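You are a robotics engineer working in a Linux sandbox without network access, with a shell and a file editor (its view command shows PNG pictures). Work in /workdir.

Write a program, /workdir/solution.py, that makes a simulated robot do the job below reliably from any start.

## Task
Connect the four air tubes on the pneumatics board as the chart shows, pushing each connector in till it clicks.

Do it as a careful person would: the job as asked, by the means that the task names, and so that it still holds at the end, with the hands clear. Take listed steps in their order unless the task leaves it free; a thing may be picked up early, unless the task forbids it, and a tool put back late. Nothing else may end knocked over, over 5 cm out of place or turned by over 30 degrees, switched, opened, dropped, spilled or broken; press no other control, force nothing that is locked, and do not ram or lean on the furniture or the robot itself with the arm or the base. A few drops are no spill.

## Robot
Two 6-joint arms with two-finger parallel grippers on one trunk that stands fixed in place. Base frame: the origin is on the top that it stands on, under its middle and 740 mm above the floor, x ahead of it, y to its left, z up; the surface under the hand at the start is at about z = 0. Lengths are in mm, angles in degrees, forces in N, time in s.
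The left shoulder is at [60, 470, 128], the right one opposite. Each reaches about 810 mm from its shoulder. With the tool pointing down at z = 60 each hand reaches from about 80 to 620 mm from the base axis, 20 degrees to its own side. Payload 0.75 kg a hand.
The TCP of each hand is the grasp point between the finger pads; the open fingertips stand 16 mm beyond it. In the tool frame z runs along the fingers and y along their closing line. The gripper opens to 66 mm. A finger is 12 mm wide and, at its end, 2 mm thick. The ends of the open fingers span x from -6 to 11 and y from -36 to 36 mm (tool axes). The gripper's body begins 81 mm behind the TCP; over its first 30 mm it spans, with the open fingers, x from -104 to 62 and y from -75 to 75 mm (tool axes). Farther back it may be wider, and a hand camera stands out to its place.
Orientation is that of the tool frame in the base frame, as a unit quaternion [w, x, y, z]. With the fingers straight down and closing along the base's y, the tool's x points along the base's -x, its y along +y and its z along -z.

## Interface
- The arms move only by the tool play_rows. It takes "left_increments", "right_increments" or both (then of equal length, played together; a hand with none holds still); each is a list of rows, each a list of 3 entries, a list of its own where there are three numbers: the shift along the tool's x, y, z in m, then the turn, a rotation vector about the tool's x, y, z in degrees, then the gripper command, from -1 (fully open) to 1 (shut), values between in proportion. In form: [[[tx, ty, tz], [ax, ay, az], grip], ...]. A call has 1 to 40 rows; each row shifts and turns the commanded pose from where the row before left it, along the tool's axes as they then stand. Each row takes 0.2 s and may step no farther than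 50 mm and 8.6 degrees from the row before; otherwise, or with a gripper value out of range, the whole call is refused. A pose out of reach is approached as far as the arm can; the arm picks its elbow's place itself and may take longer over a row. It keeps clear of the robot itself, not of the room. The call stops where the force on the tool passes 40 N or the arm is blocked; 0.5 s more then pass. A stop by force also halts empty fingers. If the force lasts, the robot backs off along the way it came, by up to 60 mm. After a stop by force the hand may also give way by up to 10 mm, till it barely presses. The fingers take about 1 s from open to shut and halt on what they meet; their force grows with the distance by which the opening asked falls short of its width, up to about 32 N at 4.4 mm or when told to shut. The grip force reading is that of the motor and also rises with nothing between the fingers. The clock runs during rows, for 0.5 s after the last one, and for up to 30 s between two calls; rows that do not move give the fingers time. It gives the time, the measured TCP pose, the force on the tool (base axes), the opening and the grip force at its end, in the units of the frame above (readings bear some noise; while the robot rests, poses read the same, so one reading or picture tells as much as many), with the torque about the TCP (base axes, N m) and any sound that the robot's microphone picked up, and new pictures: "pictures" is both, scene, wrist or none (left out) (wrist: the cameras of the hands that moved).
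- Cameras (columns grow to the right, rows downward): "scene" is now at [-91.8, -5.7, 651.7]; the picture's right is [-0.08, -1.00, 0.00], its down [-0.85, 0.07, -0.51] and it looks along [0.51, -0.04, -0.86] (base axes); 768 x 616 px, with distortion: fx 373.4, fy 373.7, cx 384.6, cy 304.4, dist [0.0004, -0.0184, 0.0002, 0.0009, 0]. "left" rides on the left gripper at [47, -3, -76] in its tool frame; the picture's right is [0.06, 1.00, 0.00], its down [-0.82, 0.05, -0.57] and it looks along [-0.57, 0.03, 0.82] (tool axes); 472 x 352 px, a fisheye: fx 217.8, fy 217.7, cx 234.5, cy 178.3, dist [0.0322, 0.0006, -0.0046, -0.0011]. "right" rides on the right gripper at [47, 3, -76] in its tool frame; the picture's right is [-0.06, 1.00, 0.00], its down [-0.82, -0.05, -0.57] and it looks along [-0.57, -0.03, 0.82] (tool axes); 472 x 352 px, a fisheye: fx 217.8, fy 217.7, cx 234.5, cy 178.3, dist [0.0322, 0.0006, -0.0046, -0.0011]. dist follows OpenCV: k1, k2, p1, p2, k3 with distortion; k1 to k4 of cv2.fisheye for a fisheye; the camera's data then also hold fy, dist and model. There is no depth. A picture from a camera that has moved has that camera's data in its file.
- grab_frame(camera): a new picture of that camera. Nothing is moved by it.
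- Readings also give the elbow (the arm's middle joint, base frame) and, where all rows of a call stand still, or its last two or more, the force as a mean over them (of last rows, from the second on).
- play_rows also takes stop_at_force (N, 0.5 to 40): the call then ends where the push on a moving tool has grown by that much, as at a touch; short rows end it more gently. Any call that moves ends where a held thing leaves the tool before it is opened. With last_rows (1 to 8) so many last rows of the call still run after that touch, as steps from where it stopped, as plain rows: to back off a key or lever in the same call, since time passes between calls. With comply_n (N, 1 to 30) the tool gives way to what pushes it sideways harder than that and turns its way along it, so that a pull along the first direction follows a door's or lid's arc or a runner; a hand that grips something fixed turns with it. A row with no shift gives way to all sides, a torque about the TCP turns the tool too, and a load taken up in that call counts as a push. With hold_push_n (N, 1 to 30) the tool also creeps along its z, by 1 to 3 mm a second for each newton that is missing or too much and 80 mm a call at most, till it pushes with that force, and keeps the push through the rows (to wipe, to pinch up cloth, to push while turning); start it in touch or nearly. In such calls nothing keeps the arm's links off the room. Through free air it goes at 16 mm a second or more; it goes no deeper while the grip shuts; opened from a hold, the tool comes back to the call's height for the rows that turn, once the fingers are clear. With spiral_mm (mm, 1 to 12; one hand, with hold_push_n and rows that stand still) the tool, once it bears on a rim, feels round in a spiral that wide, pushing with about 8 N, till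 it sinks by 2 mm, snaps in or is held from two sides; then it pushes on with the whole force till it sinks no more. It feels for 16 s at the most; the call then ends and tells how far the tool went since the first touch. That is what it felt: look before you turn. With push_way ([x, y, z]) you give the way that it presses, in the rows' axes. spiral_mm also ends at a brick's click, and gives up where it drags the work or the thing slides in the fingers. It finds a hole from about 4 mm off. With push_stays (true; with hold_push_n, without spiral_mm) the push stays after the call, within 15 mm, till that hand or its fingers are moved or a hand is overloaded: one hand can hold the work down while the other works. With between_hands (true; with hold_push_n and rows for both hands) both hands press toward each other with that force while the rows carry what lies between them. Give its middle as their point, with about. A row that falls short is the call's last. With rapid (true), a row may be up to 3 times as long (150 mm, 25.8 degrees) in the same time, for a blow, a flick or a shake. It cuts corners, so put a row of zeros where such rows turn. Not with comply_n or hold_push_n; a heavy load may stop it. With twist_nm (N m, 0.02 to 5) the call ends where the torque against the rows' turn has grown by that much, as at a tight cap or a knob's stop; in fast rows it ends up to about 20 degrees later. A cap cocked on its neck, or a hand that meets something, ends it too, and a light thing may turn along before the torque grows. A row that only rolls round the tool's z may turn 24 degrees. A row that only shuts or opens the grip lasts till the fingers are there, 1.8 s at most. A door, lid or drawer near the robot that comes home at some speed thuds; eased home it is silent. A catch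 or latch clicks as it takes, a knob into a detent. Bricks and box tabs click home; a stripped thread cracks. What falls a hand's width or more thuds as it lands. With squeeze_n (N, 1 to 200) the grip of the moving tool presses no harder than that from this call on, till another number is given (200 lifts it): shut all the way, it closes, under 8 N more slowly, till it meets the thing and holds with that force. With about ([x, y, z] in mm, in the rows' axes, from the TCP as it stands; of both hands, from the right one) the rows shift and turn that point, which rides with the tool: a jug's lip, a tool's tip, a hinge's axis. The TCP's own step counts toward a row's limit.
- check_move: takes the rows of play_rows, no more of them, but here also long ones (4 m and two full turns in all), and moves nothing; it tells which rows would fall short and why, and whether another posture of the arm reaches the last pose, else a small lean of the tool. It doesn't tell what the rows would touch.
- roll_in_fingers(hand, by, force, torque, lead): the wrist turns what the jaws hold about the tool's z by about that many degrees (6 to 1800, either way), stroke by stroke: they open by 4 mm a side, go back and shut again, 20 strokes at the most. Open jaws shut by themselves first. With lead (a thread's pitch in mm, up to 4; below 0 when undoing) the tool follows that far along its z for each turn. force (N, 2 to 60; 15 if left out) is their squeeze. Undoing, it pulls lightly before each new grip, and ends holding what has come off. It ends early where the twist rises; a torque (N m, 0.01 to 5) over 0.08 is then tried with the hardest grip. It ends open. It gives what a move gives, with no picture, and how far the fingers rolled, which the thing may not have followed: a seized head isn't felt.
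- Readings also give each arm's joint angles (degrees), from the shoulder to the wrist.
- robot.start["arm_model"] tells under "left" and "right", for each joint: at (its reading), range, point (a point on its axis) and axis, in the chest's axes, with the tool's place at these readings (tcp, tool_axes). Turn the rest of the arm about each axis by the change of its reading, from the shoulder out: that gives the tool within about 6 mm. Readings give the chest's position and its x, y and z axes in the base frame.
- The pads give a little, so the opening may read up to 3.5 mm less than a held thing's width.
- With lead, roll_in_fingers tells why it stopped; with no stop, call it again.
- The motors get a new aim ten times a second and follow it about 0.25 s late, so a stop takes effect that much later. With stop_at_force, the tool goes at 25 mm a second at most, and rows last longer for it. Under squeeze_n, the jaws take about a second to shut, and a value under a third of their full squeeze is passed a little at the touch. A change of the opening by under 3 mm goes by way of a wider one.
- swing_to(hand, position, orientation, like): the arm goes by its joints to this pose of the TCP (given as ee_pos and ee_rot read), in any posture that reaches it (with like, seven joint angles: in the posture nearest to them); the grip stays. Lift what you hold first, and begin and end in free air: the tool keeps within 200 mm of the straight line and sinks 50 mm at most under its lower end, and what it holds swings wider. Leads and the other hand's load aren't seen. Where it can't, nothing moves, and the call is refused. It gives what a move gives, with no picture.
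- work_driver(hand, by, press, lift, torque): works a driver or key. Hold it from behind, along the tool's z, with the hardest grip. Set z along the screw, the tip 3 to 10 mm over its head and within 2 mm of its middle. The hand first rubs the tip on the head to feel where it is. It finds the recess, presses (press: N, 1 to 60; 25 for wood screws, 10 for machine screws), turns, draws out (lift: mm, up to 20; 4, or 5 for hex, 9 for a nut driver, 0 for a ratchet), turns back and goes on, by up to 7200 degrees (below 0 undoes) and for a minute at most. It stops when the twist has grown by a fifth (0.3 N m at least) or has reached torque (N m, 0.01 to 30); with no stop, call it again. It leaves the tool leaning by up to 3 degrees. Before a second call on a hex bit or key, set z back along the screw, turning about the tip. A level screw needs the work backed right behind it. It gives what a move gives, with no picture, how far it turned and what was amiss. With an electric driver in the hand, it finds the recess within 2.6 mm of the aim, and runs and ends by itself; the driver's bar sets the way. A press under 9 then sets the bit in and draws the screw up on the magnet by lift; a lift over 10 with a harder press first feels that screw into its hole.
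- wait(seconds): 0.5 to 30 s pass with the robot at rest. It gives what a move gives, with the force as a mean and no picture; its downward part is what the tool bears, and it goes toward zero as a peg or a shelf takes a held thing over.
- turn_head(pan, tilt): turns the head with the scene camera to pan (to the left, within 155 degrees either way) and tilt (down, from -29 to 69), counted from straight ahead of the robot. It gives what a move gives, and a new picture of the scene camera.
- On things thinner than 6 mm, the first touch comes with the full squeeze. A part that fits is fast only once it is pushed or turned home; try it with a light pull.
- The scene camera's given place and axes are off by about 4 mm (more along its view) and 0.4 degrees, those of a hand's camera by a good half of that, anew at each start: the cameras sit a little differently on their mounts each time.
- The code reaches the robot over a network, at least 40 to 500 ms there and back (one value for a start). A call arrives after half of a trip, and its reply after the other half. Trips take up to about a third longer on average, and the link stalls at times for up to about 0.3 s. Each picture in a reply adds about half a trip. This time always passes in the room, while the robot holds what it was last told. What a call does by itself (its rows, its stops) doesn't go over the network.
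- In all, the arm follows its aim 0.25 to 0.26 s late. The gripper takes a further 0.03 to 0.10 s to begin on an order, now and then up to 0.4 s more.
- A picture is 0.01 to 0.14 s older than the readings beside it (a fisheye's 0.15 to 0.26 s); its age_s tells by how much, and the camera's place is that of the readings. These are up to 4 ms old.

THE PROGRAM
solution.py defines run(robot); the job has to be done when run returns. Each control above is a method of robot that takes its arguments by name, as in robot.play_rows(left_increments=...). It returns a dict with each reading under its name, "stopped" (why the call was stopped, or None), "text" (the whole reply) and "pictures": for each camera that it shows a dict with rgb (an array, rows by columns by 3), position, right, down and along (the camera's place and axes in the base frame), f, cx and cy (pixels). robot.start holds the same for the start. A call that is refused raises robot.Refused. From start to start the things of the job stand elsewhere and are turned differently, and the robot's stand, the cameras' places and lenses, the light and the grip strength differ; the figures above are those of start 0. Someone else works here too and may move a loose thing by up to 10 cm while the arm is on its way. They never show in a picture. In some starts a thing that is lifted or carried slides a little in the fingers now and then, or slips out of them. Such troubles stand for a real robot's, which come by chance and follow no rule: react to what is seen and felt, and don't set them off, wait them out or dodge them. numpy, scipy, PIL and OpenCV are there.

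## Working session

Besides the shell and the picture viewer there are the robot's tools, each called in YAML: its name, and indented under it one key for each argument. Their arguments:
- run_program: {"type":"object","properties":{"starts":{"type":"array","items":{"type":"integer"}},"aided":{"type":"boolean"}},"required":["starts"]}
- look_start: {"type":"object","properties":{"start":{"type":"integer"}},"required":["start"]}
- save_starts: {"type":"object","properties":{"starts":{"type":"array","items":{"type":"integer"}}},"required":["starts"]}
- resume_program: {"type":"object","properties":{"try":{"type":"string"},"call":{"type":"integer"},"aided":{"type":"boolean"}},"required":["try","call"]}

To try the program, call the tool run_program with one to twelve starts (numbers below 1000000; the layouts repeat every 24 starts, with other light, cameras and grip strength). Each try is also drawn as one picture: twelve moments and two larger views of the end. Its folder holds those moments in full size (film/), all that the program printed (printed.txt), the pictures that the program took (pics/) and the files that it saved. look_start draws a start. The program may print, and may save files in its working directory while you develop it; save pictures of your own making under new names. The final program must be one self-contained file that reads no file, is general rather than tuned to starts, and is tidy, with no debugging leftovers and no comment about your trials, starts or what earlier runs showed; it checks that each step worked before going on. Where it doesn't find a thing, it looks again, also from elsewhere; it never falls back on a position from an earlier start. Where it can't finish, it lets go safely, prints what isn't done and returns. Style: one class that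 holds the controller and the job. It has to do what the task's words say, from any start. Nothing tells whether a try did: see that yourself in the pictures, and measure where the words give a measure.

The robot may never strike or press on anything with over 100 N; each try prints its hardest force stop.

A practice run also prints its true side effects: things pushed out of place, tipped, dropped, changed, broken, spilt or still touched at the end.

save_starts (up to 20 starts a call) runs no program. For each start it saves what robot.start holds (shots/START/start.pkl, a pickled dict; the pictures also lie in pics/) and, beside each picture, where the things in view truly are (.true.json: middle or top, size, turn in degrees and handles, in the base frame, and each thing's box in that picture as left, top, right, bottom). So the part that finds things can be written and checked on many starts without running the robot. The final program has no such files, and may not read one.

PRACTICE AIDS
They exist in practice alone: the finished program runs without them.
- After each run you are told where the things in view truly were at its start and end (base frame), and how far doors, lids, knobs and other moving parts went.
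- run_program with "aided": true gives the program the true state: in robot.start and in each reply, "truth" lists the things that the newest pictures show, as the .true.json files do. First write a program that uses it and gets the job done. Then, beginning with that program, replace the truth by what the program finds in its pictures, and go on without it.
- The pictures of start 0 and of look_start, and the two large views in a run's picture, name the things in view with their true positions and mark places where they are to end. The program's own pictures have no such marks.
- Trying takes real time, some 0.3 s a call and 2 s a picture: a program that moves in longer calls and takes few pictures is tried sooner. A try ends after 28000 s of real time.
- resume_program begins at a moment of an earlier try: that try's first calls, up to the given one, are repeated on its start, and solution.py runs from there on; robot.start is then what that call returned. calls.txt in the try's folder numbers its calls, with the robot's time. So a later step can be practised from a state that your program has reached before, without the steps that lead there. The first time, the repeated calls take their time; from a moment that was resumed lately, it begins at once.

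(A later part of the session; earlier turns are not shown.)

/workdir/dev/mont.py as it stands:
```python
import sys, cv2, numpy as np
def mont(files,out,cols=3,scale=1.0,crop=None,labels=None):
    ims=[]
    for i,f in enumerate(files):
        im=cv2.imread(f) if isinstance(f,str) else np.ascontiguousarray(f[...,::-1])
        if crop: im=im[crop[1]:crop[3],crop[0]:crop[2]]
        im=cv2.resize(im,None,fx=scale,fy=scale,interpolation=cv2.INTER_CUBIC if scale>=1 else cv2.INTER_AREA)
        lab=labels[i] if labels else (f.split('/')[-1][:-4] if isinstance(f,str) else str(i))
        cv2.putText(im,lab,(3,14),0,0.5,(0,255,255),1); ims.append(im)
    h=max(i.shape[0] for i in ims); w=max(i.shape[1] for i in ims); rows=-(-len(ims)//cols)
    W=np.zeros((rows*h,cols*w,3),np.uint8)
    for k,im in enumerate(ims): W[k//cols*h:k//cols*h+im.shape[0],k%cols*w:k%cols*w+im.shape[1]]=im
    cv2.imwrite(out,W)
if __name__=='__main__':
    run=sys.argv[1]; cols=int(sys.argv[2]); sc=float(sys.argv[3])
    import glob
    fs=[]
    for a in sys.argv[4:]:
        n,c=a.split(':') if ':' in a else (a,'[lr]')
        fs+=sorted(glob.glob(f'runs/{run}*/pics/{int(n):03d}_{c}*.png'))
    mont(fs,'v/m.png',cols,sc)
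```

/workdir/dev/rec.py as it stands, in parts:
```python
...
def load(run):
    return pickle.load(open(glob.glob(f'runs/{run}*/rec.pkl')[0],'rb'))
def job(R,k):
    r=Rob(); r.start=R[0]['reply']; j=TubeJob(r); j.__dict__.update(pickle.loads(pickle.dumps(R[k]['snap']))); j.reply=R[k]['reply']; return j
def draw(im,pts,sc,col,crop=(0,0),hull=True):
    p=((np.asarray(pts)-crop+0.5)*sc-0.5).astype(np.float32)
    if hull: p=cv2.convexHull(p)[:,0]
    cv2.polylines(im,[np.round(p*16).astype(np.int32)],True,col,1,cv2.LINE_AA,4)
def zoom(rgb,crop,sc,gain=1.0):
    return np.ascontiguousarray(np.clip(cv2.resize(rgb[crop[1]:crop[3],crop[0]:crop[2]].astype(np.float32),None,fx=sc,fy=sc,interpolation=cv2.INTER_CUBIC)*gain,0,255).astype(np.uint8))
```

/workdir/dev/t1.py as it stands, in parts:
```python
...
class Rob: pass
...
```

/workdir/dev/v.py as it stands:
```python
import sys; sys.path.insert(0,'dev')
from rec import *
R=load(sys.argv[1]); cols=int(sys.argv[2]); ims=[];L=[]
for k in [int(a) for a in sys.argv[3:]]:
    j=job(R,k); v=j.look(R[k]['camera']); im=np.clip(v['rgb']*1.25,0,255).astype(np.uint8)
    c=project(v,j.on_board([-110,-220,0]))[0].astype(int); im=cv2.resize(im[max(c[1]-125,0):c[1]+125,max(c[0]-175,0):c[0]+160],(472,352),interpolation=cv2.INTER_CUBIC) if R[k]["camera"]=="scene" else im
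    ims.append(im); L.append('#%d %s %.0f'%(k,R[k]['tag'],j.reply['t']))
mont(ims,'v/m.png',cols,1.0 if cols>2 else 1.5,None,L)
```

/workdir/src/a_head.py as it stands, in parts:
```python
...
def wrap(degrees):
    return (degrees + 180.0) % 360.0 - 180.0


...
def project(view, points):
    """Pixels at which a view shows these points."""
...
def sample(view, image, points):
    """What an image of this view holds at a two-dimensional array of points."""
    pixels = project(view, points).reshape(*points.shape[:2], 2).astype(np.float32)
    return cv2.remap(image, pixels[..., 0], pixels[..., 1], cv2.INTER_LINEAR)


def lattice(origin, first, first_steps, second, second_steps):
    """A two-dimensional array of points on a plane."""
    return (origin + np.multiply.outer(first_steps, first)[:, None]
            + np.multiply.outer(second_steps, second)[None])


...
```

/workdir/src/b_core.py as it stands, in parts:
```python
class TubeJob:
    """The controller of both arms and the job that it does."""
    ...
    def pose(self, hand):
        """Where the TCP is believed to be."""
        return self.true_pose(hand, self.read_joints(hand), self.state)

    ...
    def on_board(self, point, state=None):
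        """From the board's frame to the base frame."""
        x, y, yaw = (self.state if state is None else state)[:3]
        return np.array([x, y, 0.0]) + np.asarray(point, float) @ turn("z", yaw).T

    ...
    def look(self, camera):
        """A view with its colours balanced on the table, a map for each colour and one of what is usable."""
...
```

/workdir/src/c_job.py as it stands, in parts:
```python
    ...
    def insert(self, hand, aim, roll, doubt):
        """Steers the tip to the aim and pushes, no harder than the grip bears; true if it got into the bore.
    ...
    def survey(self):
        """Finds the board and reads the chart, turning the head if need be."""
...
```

View /workdir/v/m1.png

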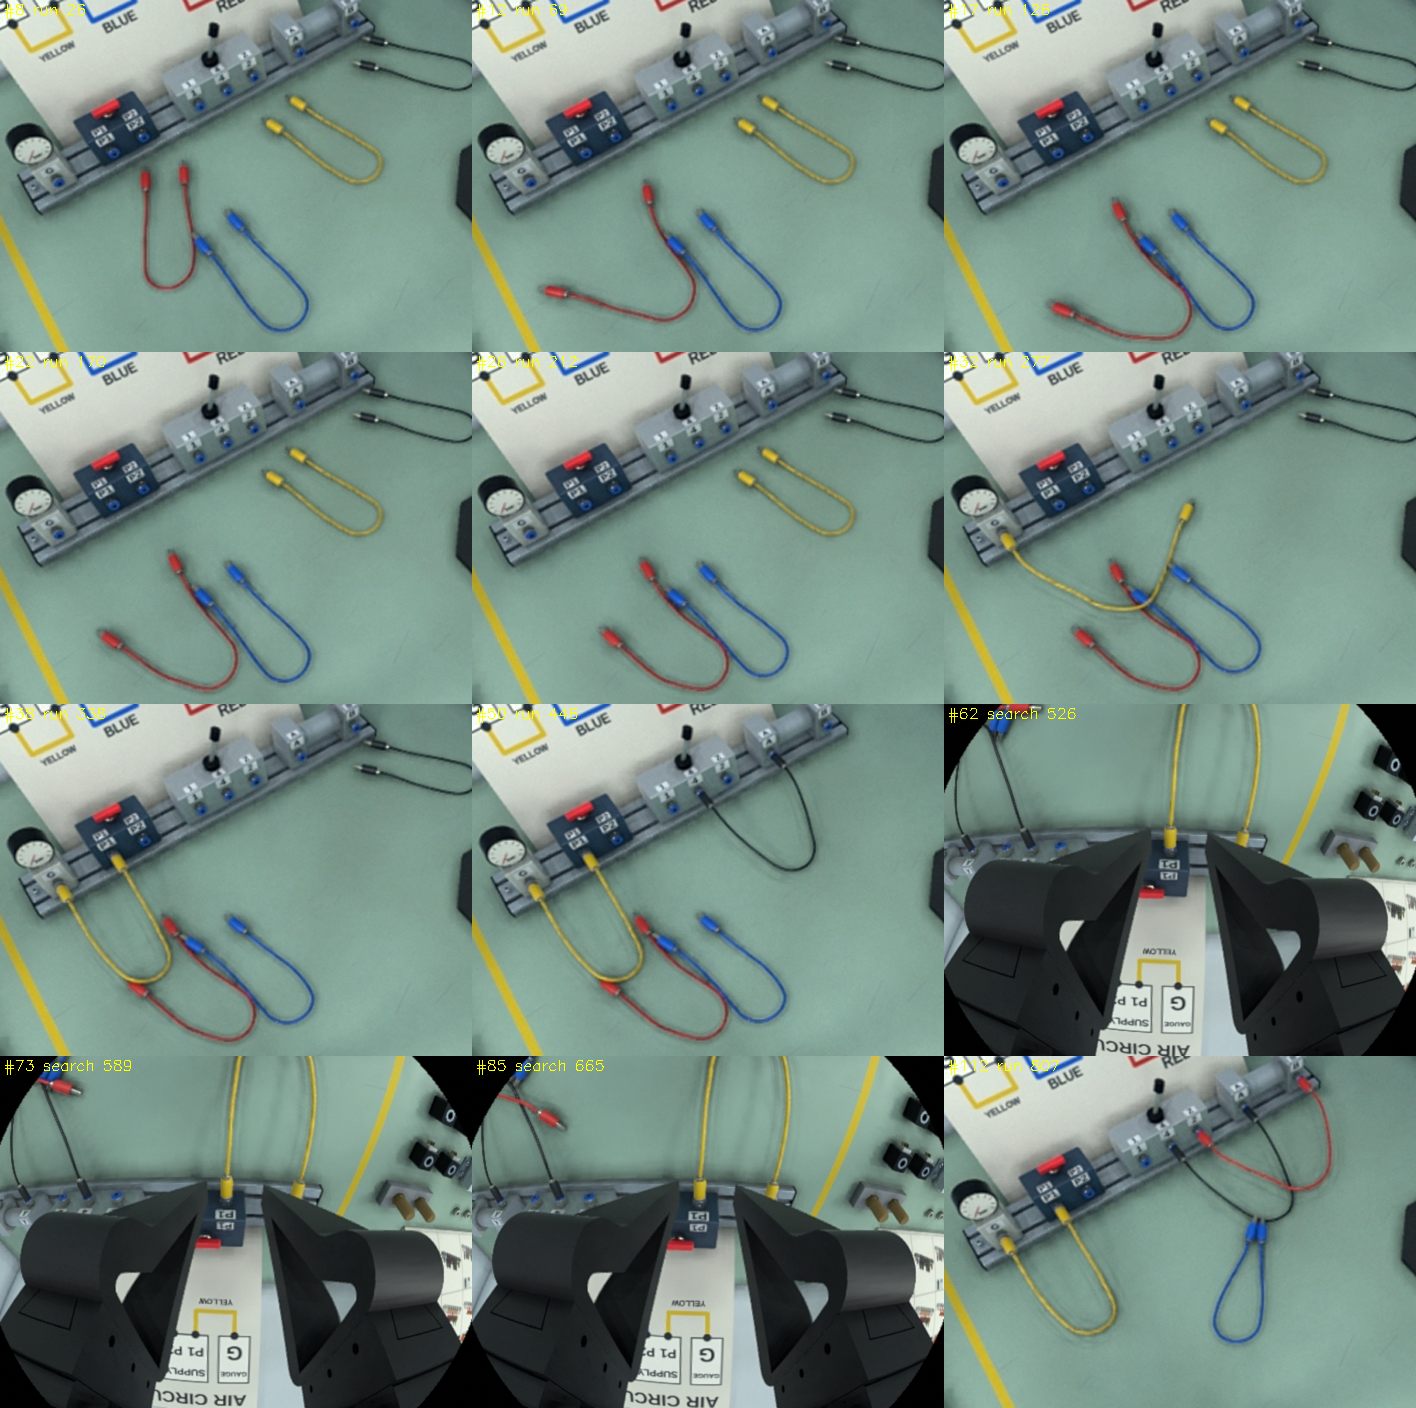

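View /workdir/v/m.png

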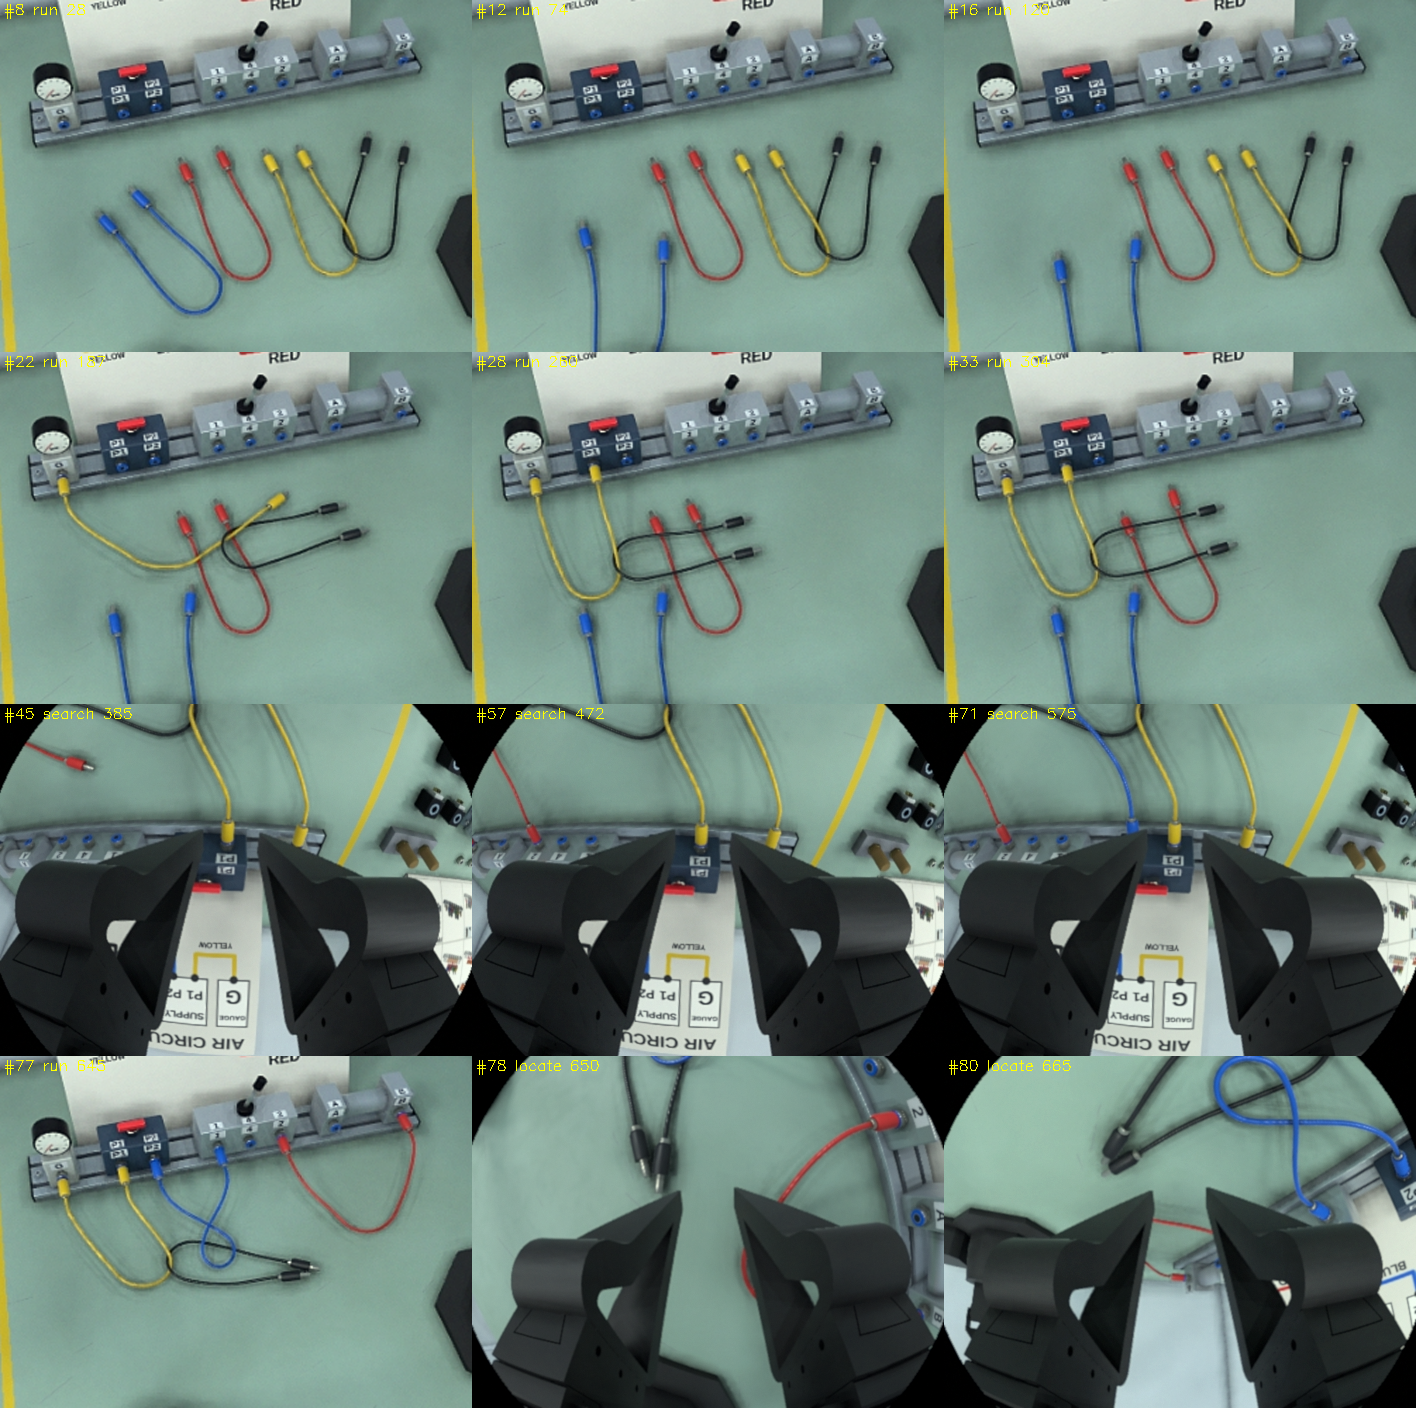

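```bash
cd /workdir && cat dev/t1.py | head -30; cat dev/rec.py; cat > dev/t6.py <<'E'
import sys; sys.path.insert(0,'dev')
from t1 import *
from rec import mont
ims=[];L=[]
for s in range(24):
    r=Rob(); r.start=pickle.load(open(f'shots/{s}/start.pkl','rb')); j=TubeJob(r); j.survey()
    v=j.look('scene')
    pts=j.on_board(lattice(np.array([0,0,4.]),[1,0,0],np.arange(20,-350,-1.7),[0,1,0],np.arange(110,-590,-1.9)))
    ims.append(np.clip(sample(v,v['rgb'],pts)*1.25,0,255).astype(np.uint8)); L.append(str(s))
mont(ims,'v/m.png',4,1.0,None,L)
E
python dev/t6.py
```

```text
import sys,pickle,json,glob,time,numpy as np
src=open('src/a_head.py').read()+open('src/b_core.py').read()+open('src/c_job.py').read(); exec(src)
np.set_printoptions(suppress=True,linewidth=200,precision=2)
class Rob: pass
def truth(T,colour,flip=True):
    out=[]; T=T['things'] if isinstance(T,dict) else T
    for t in T:
        if t['name']==colour+' connector':
            t=dict(t); t['yaw']=t['yaw']-180 if flip and abs(wrap(t['yaw']+90))>120 else t['yaw']; a=turn('z',t['yaw']+90)[:,0]; out.append((np.array(t['centre'])-4*a,t['yaw']+90))
    return out
if __name__=='__main__':
  E=[]
  for s in range(24):
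    r=Rob(); r.start=pickle.load(open(f'shots/{s}/start.pkl','rb')); j=TubeJob(r); t0=time.time()
    v=j.look('scene'); ok=j.find_board(v); t1=time.time(); ch=j.read_chart(v); t2=time.time()
    T=json.load(open(glob.glob(f'shots/{s}/pics/*scene.true.json')[0])); o=''
    for c in COLOURS:
        F=j.find_connectors(v,c); o+=' | '+c[:3]
        for f in F:
            d,tc,ty=min((np.linalg.norm((f['centre']-x)[:2]),tuple(x),y) for x,y in truth(T,c))
            o+=' %.2f'%f['score']+('(%d,%d)'%(d,wrap(f['yaw']-ty)) if d>19 or abs(wrap(f['yaw']-ty))>8 else '')
            if d<19: E.append([*(f['centre']-tc)[:2],wrap(f['yaw']-ty)])
    print(s,ok,''.join(c[:3:2] for c in j.wiring.values()),'%.1f %.1f %.1f'%(t1-t0,t2-t1,time.time()-t2),o)
  E=np.array(E); print(len(E),E.mean(0),E.std(0),abs(E).max(0))
import sys; sys.path.insert(0,'dev')
from t1 import *
from mont import mont
def load(run):
    return pickle.load(open(glob.glob(f'runs/{run}*/rec.pkl')[0],'rb'))
def job(R,k):
    r=Rob(); r.start=R[0]['reply']; j=TubeJob(r); j.__dict__.update(pickle.loads(pickle.dumps(R[k]['snap']))); j.reply=R[k]['reply']; return j
def draw(im,pts,sc,col,crop=(0,0),hull=True):
    p=((np.asarray(pts)-crop+0.5)*sc-0.5).astype(np.float32)
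    if hull: p=cv2.convexHull(p)[:,0]
    cv2.polylines(im,[np.round(p*16).astype(np.int32)],True,col,1,cv2.LINE_AA,4)
def zoom(rgb,crop,sc,gain=1.0):
    return np.ascontiguousarray(np.clip(cv2.resize(rgb[crop[1]:crop[3],crop[0]:crop[2]].astype(np.float32),None,fx=sc,fy=sc,interpolation=cv2.INTER_CUBIC)*gain,0,255).astype(np.uint8))
```

View /workdir/v/m.png

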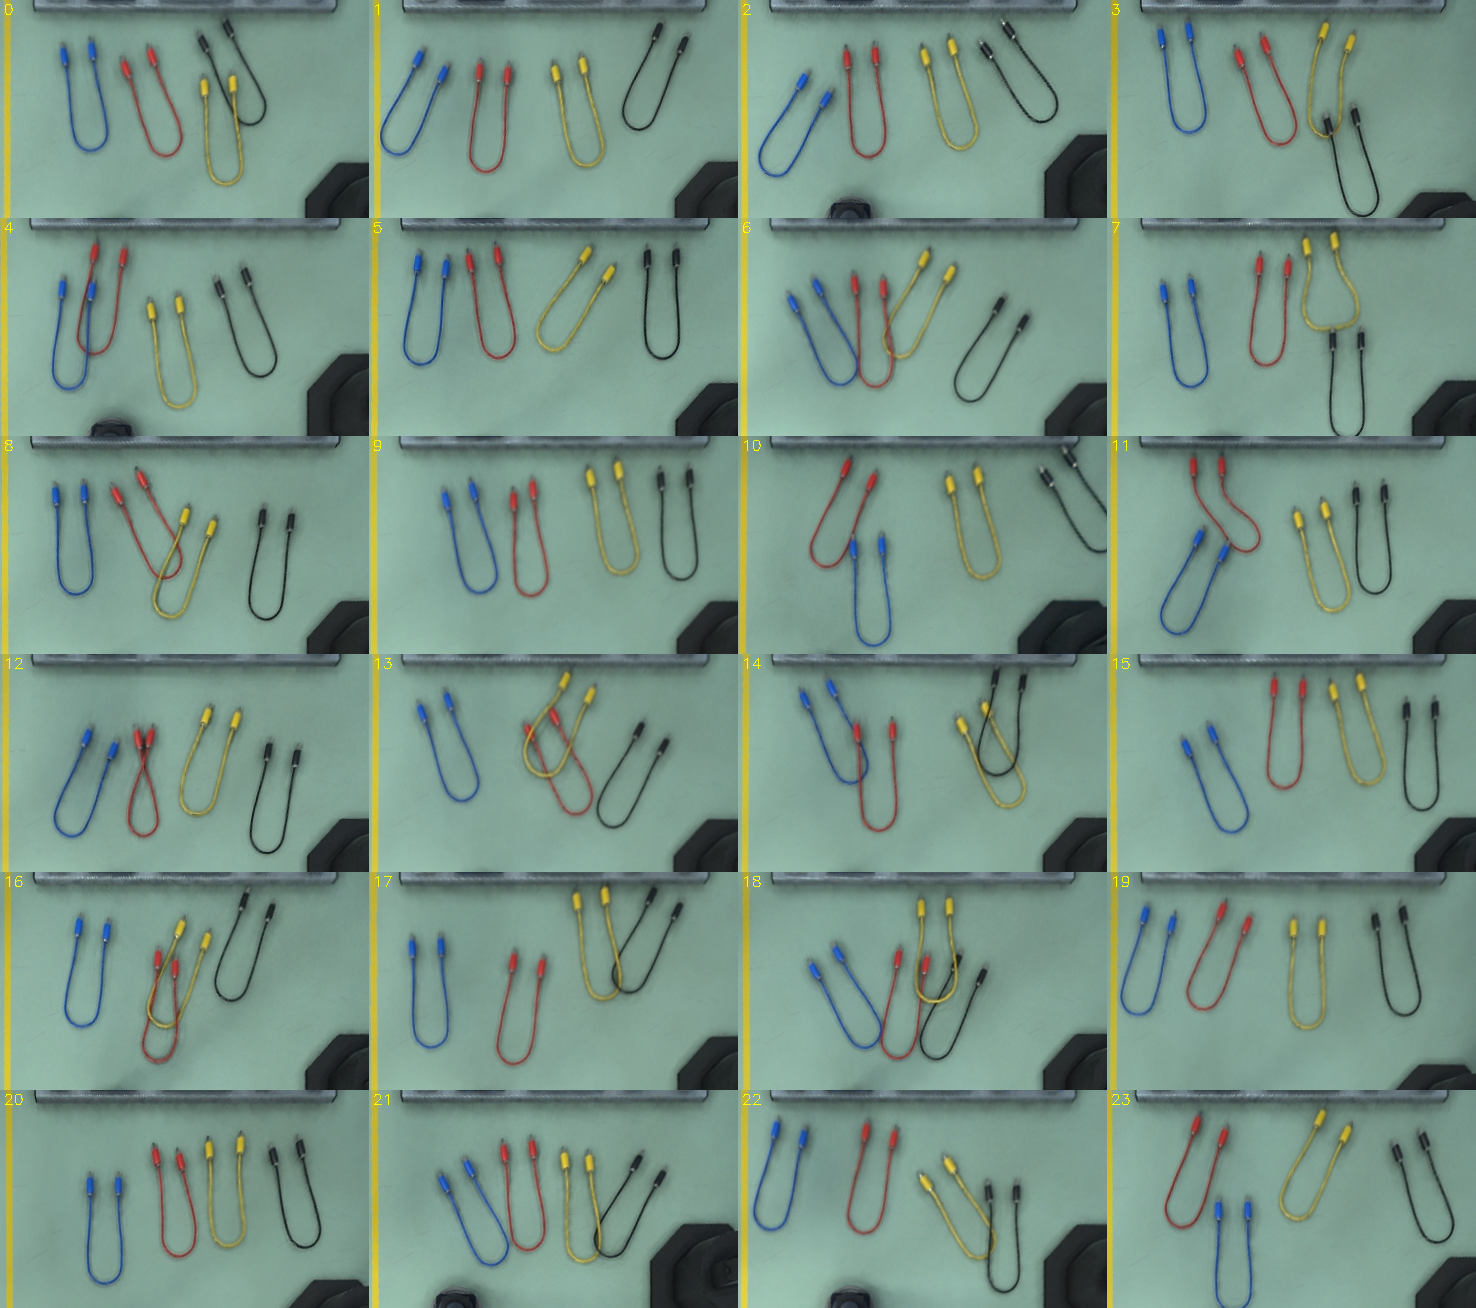

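```bash
cd /workdir && cat > dev/t7.py <<'E'
import sys; sys.path.insert(0,'dev')
from rec import *
import re
A=[]
for d in sorted(glob.glob(f'runs/{sys.argv[1]}*')):
    R=pickle.load(open(d+'/rec.pkl','rb')); txt=open(d+'/out.txt').read()
    for m in re.finditer(r'#(\d+) again1 \[(.*?)\] \[(.*?)\] yaw (-?\d+)->(-?\d+)',txt):
        k=int(m[1]); j=job(R,k); h=R[k]['camera']; p,ax=j.pose(h); c=np.array(m[2].split(),float)
        A.append([(c-p)@ax[:,1], ax[2,1]*57.3, wrap(np.degrees(np.arctan2(-ax[0,1],ax[1,1]))-int(m[5]))])
A=np.array(A); print(len(A),A.mean(0),A.std(0)); print(np.sort(np.round(A[:,0],1)))
E
python dev/t7.py 019; python dev/v.py 019_start10 3 20 21 65 66 76 77
```

```text
66 [ 0.18 -0.03  0.1 ] [1.31 0.19 1.34]
[-5.5 -4.  -1.4 -1.1 -1.1 -1.  -0.8 -0.7 -0.7 -0.7 -0.7 -0.7 -0.7 -0.7 -0.7 -0.6 -0.6 -0.6 -0.3 -0.3 -0.3 -0.2 -0.2 -0.1 -0.1 -0.1  0.   0.   0.1  0.1  0.2  0.2  0.2  0.2  0.2  0.3  0.3  0.3  0.3
  0.3  0.3  0.4  0.4  0.5  0.5  0.5  0.5  0.6  0.8  1.   1.1  1.1  1.1  1.2  1.3  1.4  1.4  1.4  1.6  1.6  1.8  1.8  2.6  2.7  2.7  2.9]
```

View /workdir/v/m.png

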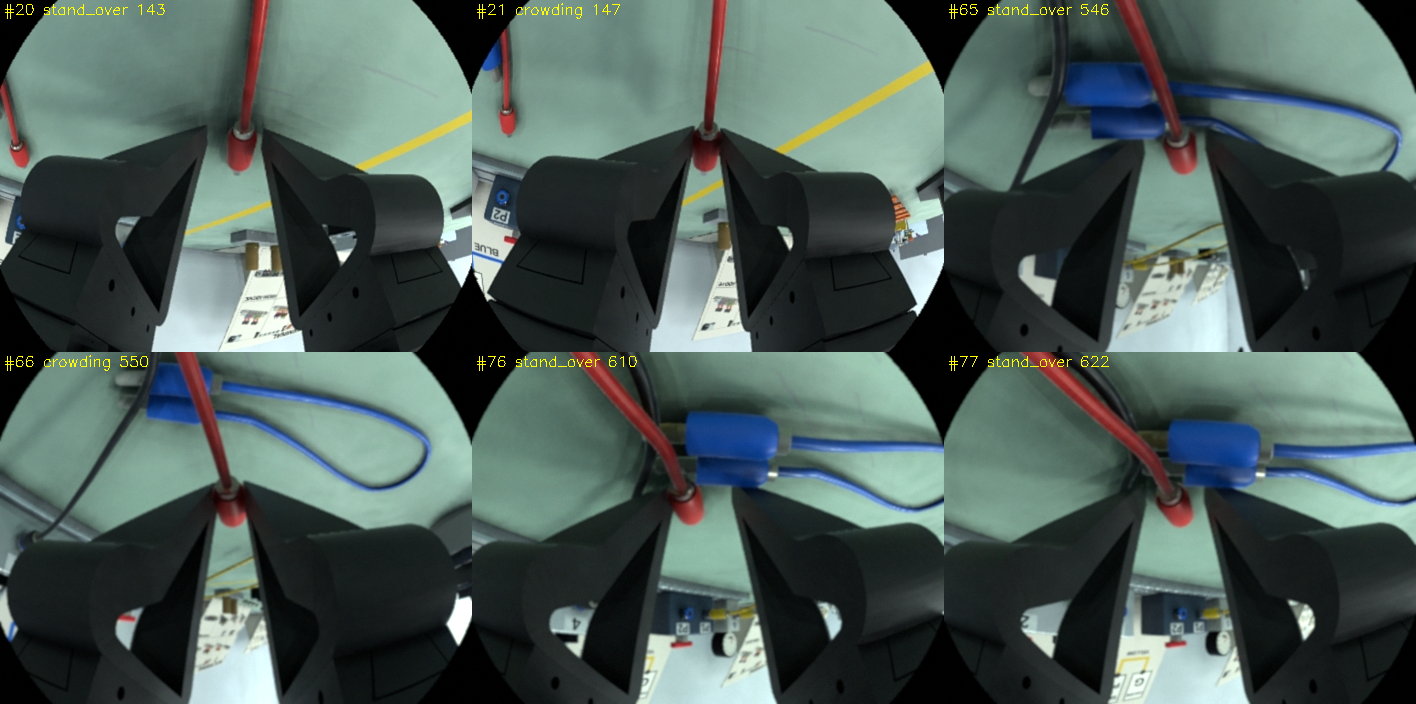

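```bash
cd /workdir && cat > dev/t8.py <<'E'
import sys; sys.path.insert(0,'dev')
from rec import *
ims=[];L=[]
for run,ks in [('019_start10',[20,21,65,66,77,78]),('019_start21',[31,32,60,61,62])]:
  R=load(run)
  for k in ks:
    j=job(R,k); h=R[k]['camera']; v=j.look(h); p,ax=j.pose(h); w=11.0 if j.opening[h] else 4.5
    gap=lattice(p+13*ax[:,2],ax[:,0],np.arange(-4,13.),ax[:,1],np.linspace(-w,w,15)); crop=(185,90,295,190)
    a=zoom(v['rgb'],crop,2.2,1.25); draw(a,project(v,gap),2.2,(255,255,255),crop[:2])
    b=zoom(np.dstack([v['black']*v['usable']*255,v['usable']*80,v['blue']*255]),crop,2.2); draw(b,project(v,gap),2.2,(255,255,255),crop[:2])
    ims.append(np.hstack([a,b])); L.append('%d %s'%(k,R[k]['tag']))
mont(ims,'v/m.png',3,1.0,None,L)
E
python dev/t8.py
```

```text
(no output)
```

View /workdir/v/m.png

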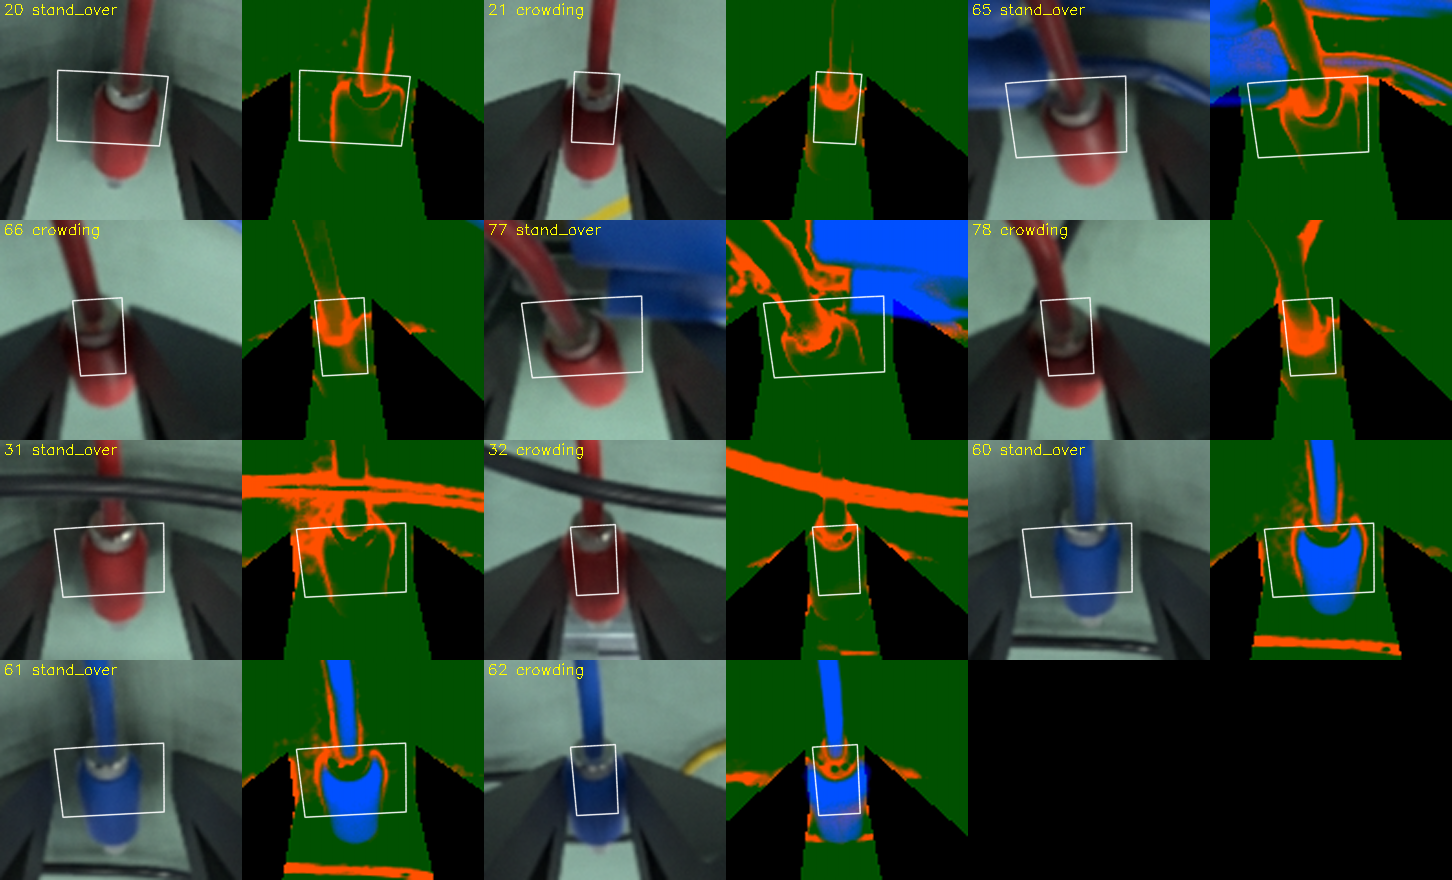

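```bash
cd /workdir && python dev/v.py 019_start10 3 51 52 63 64 74 75
```

```text
(no output)
```

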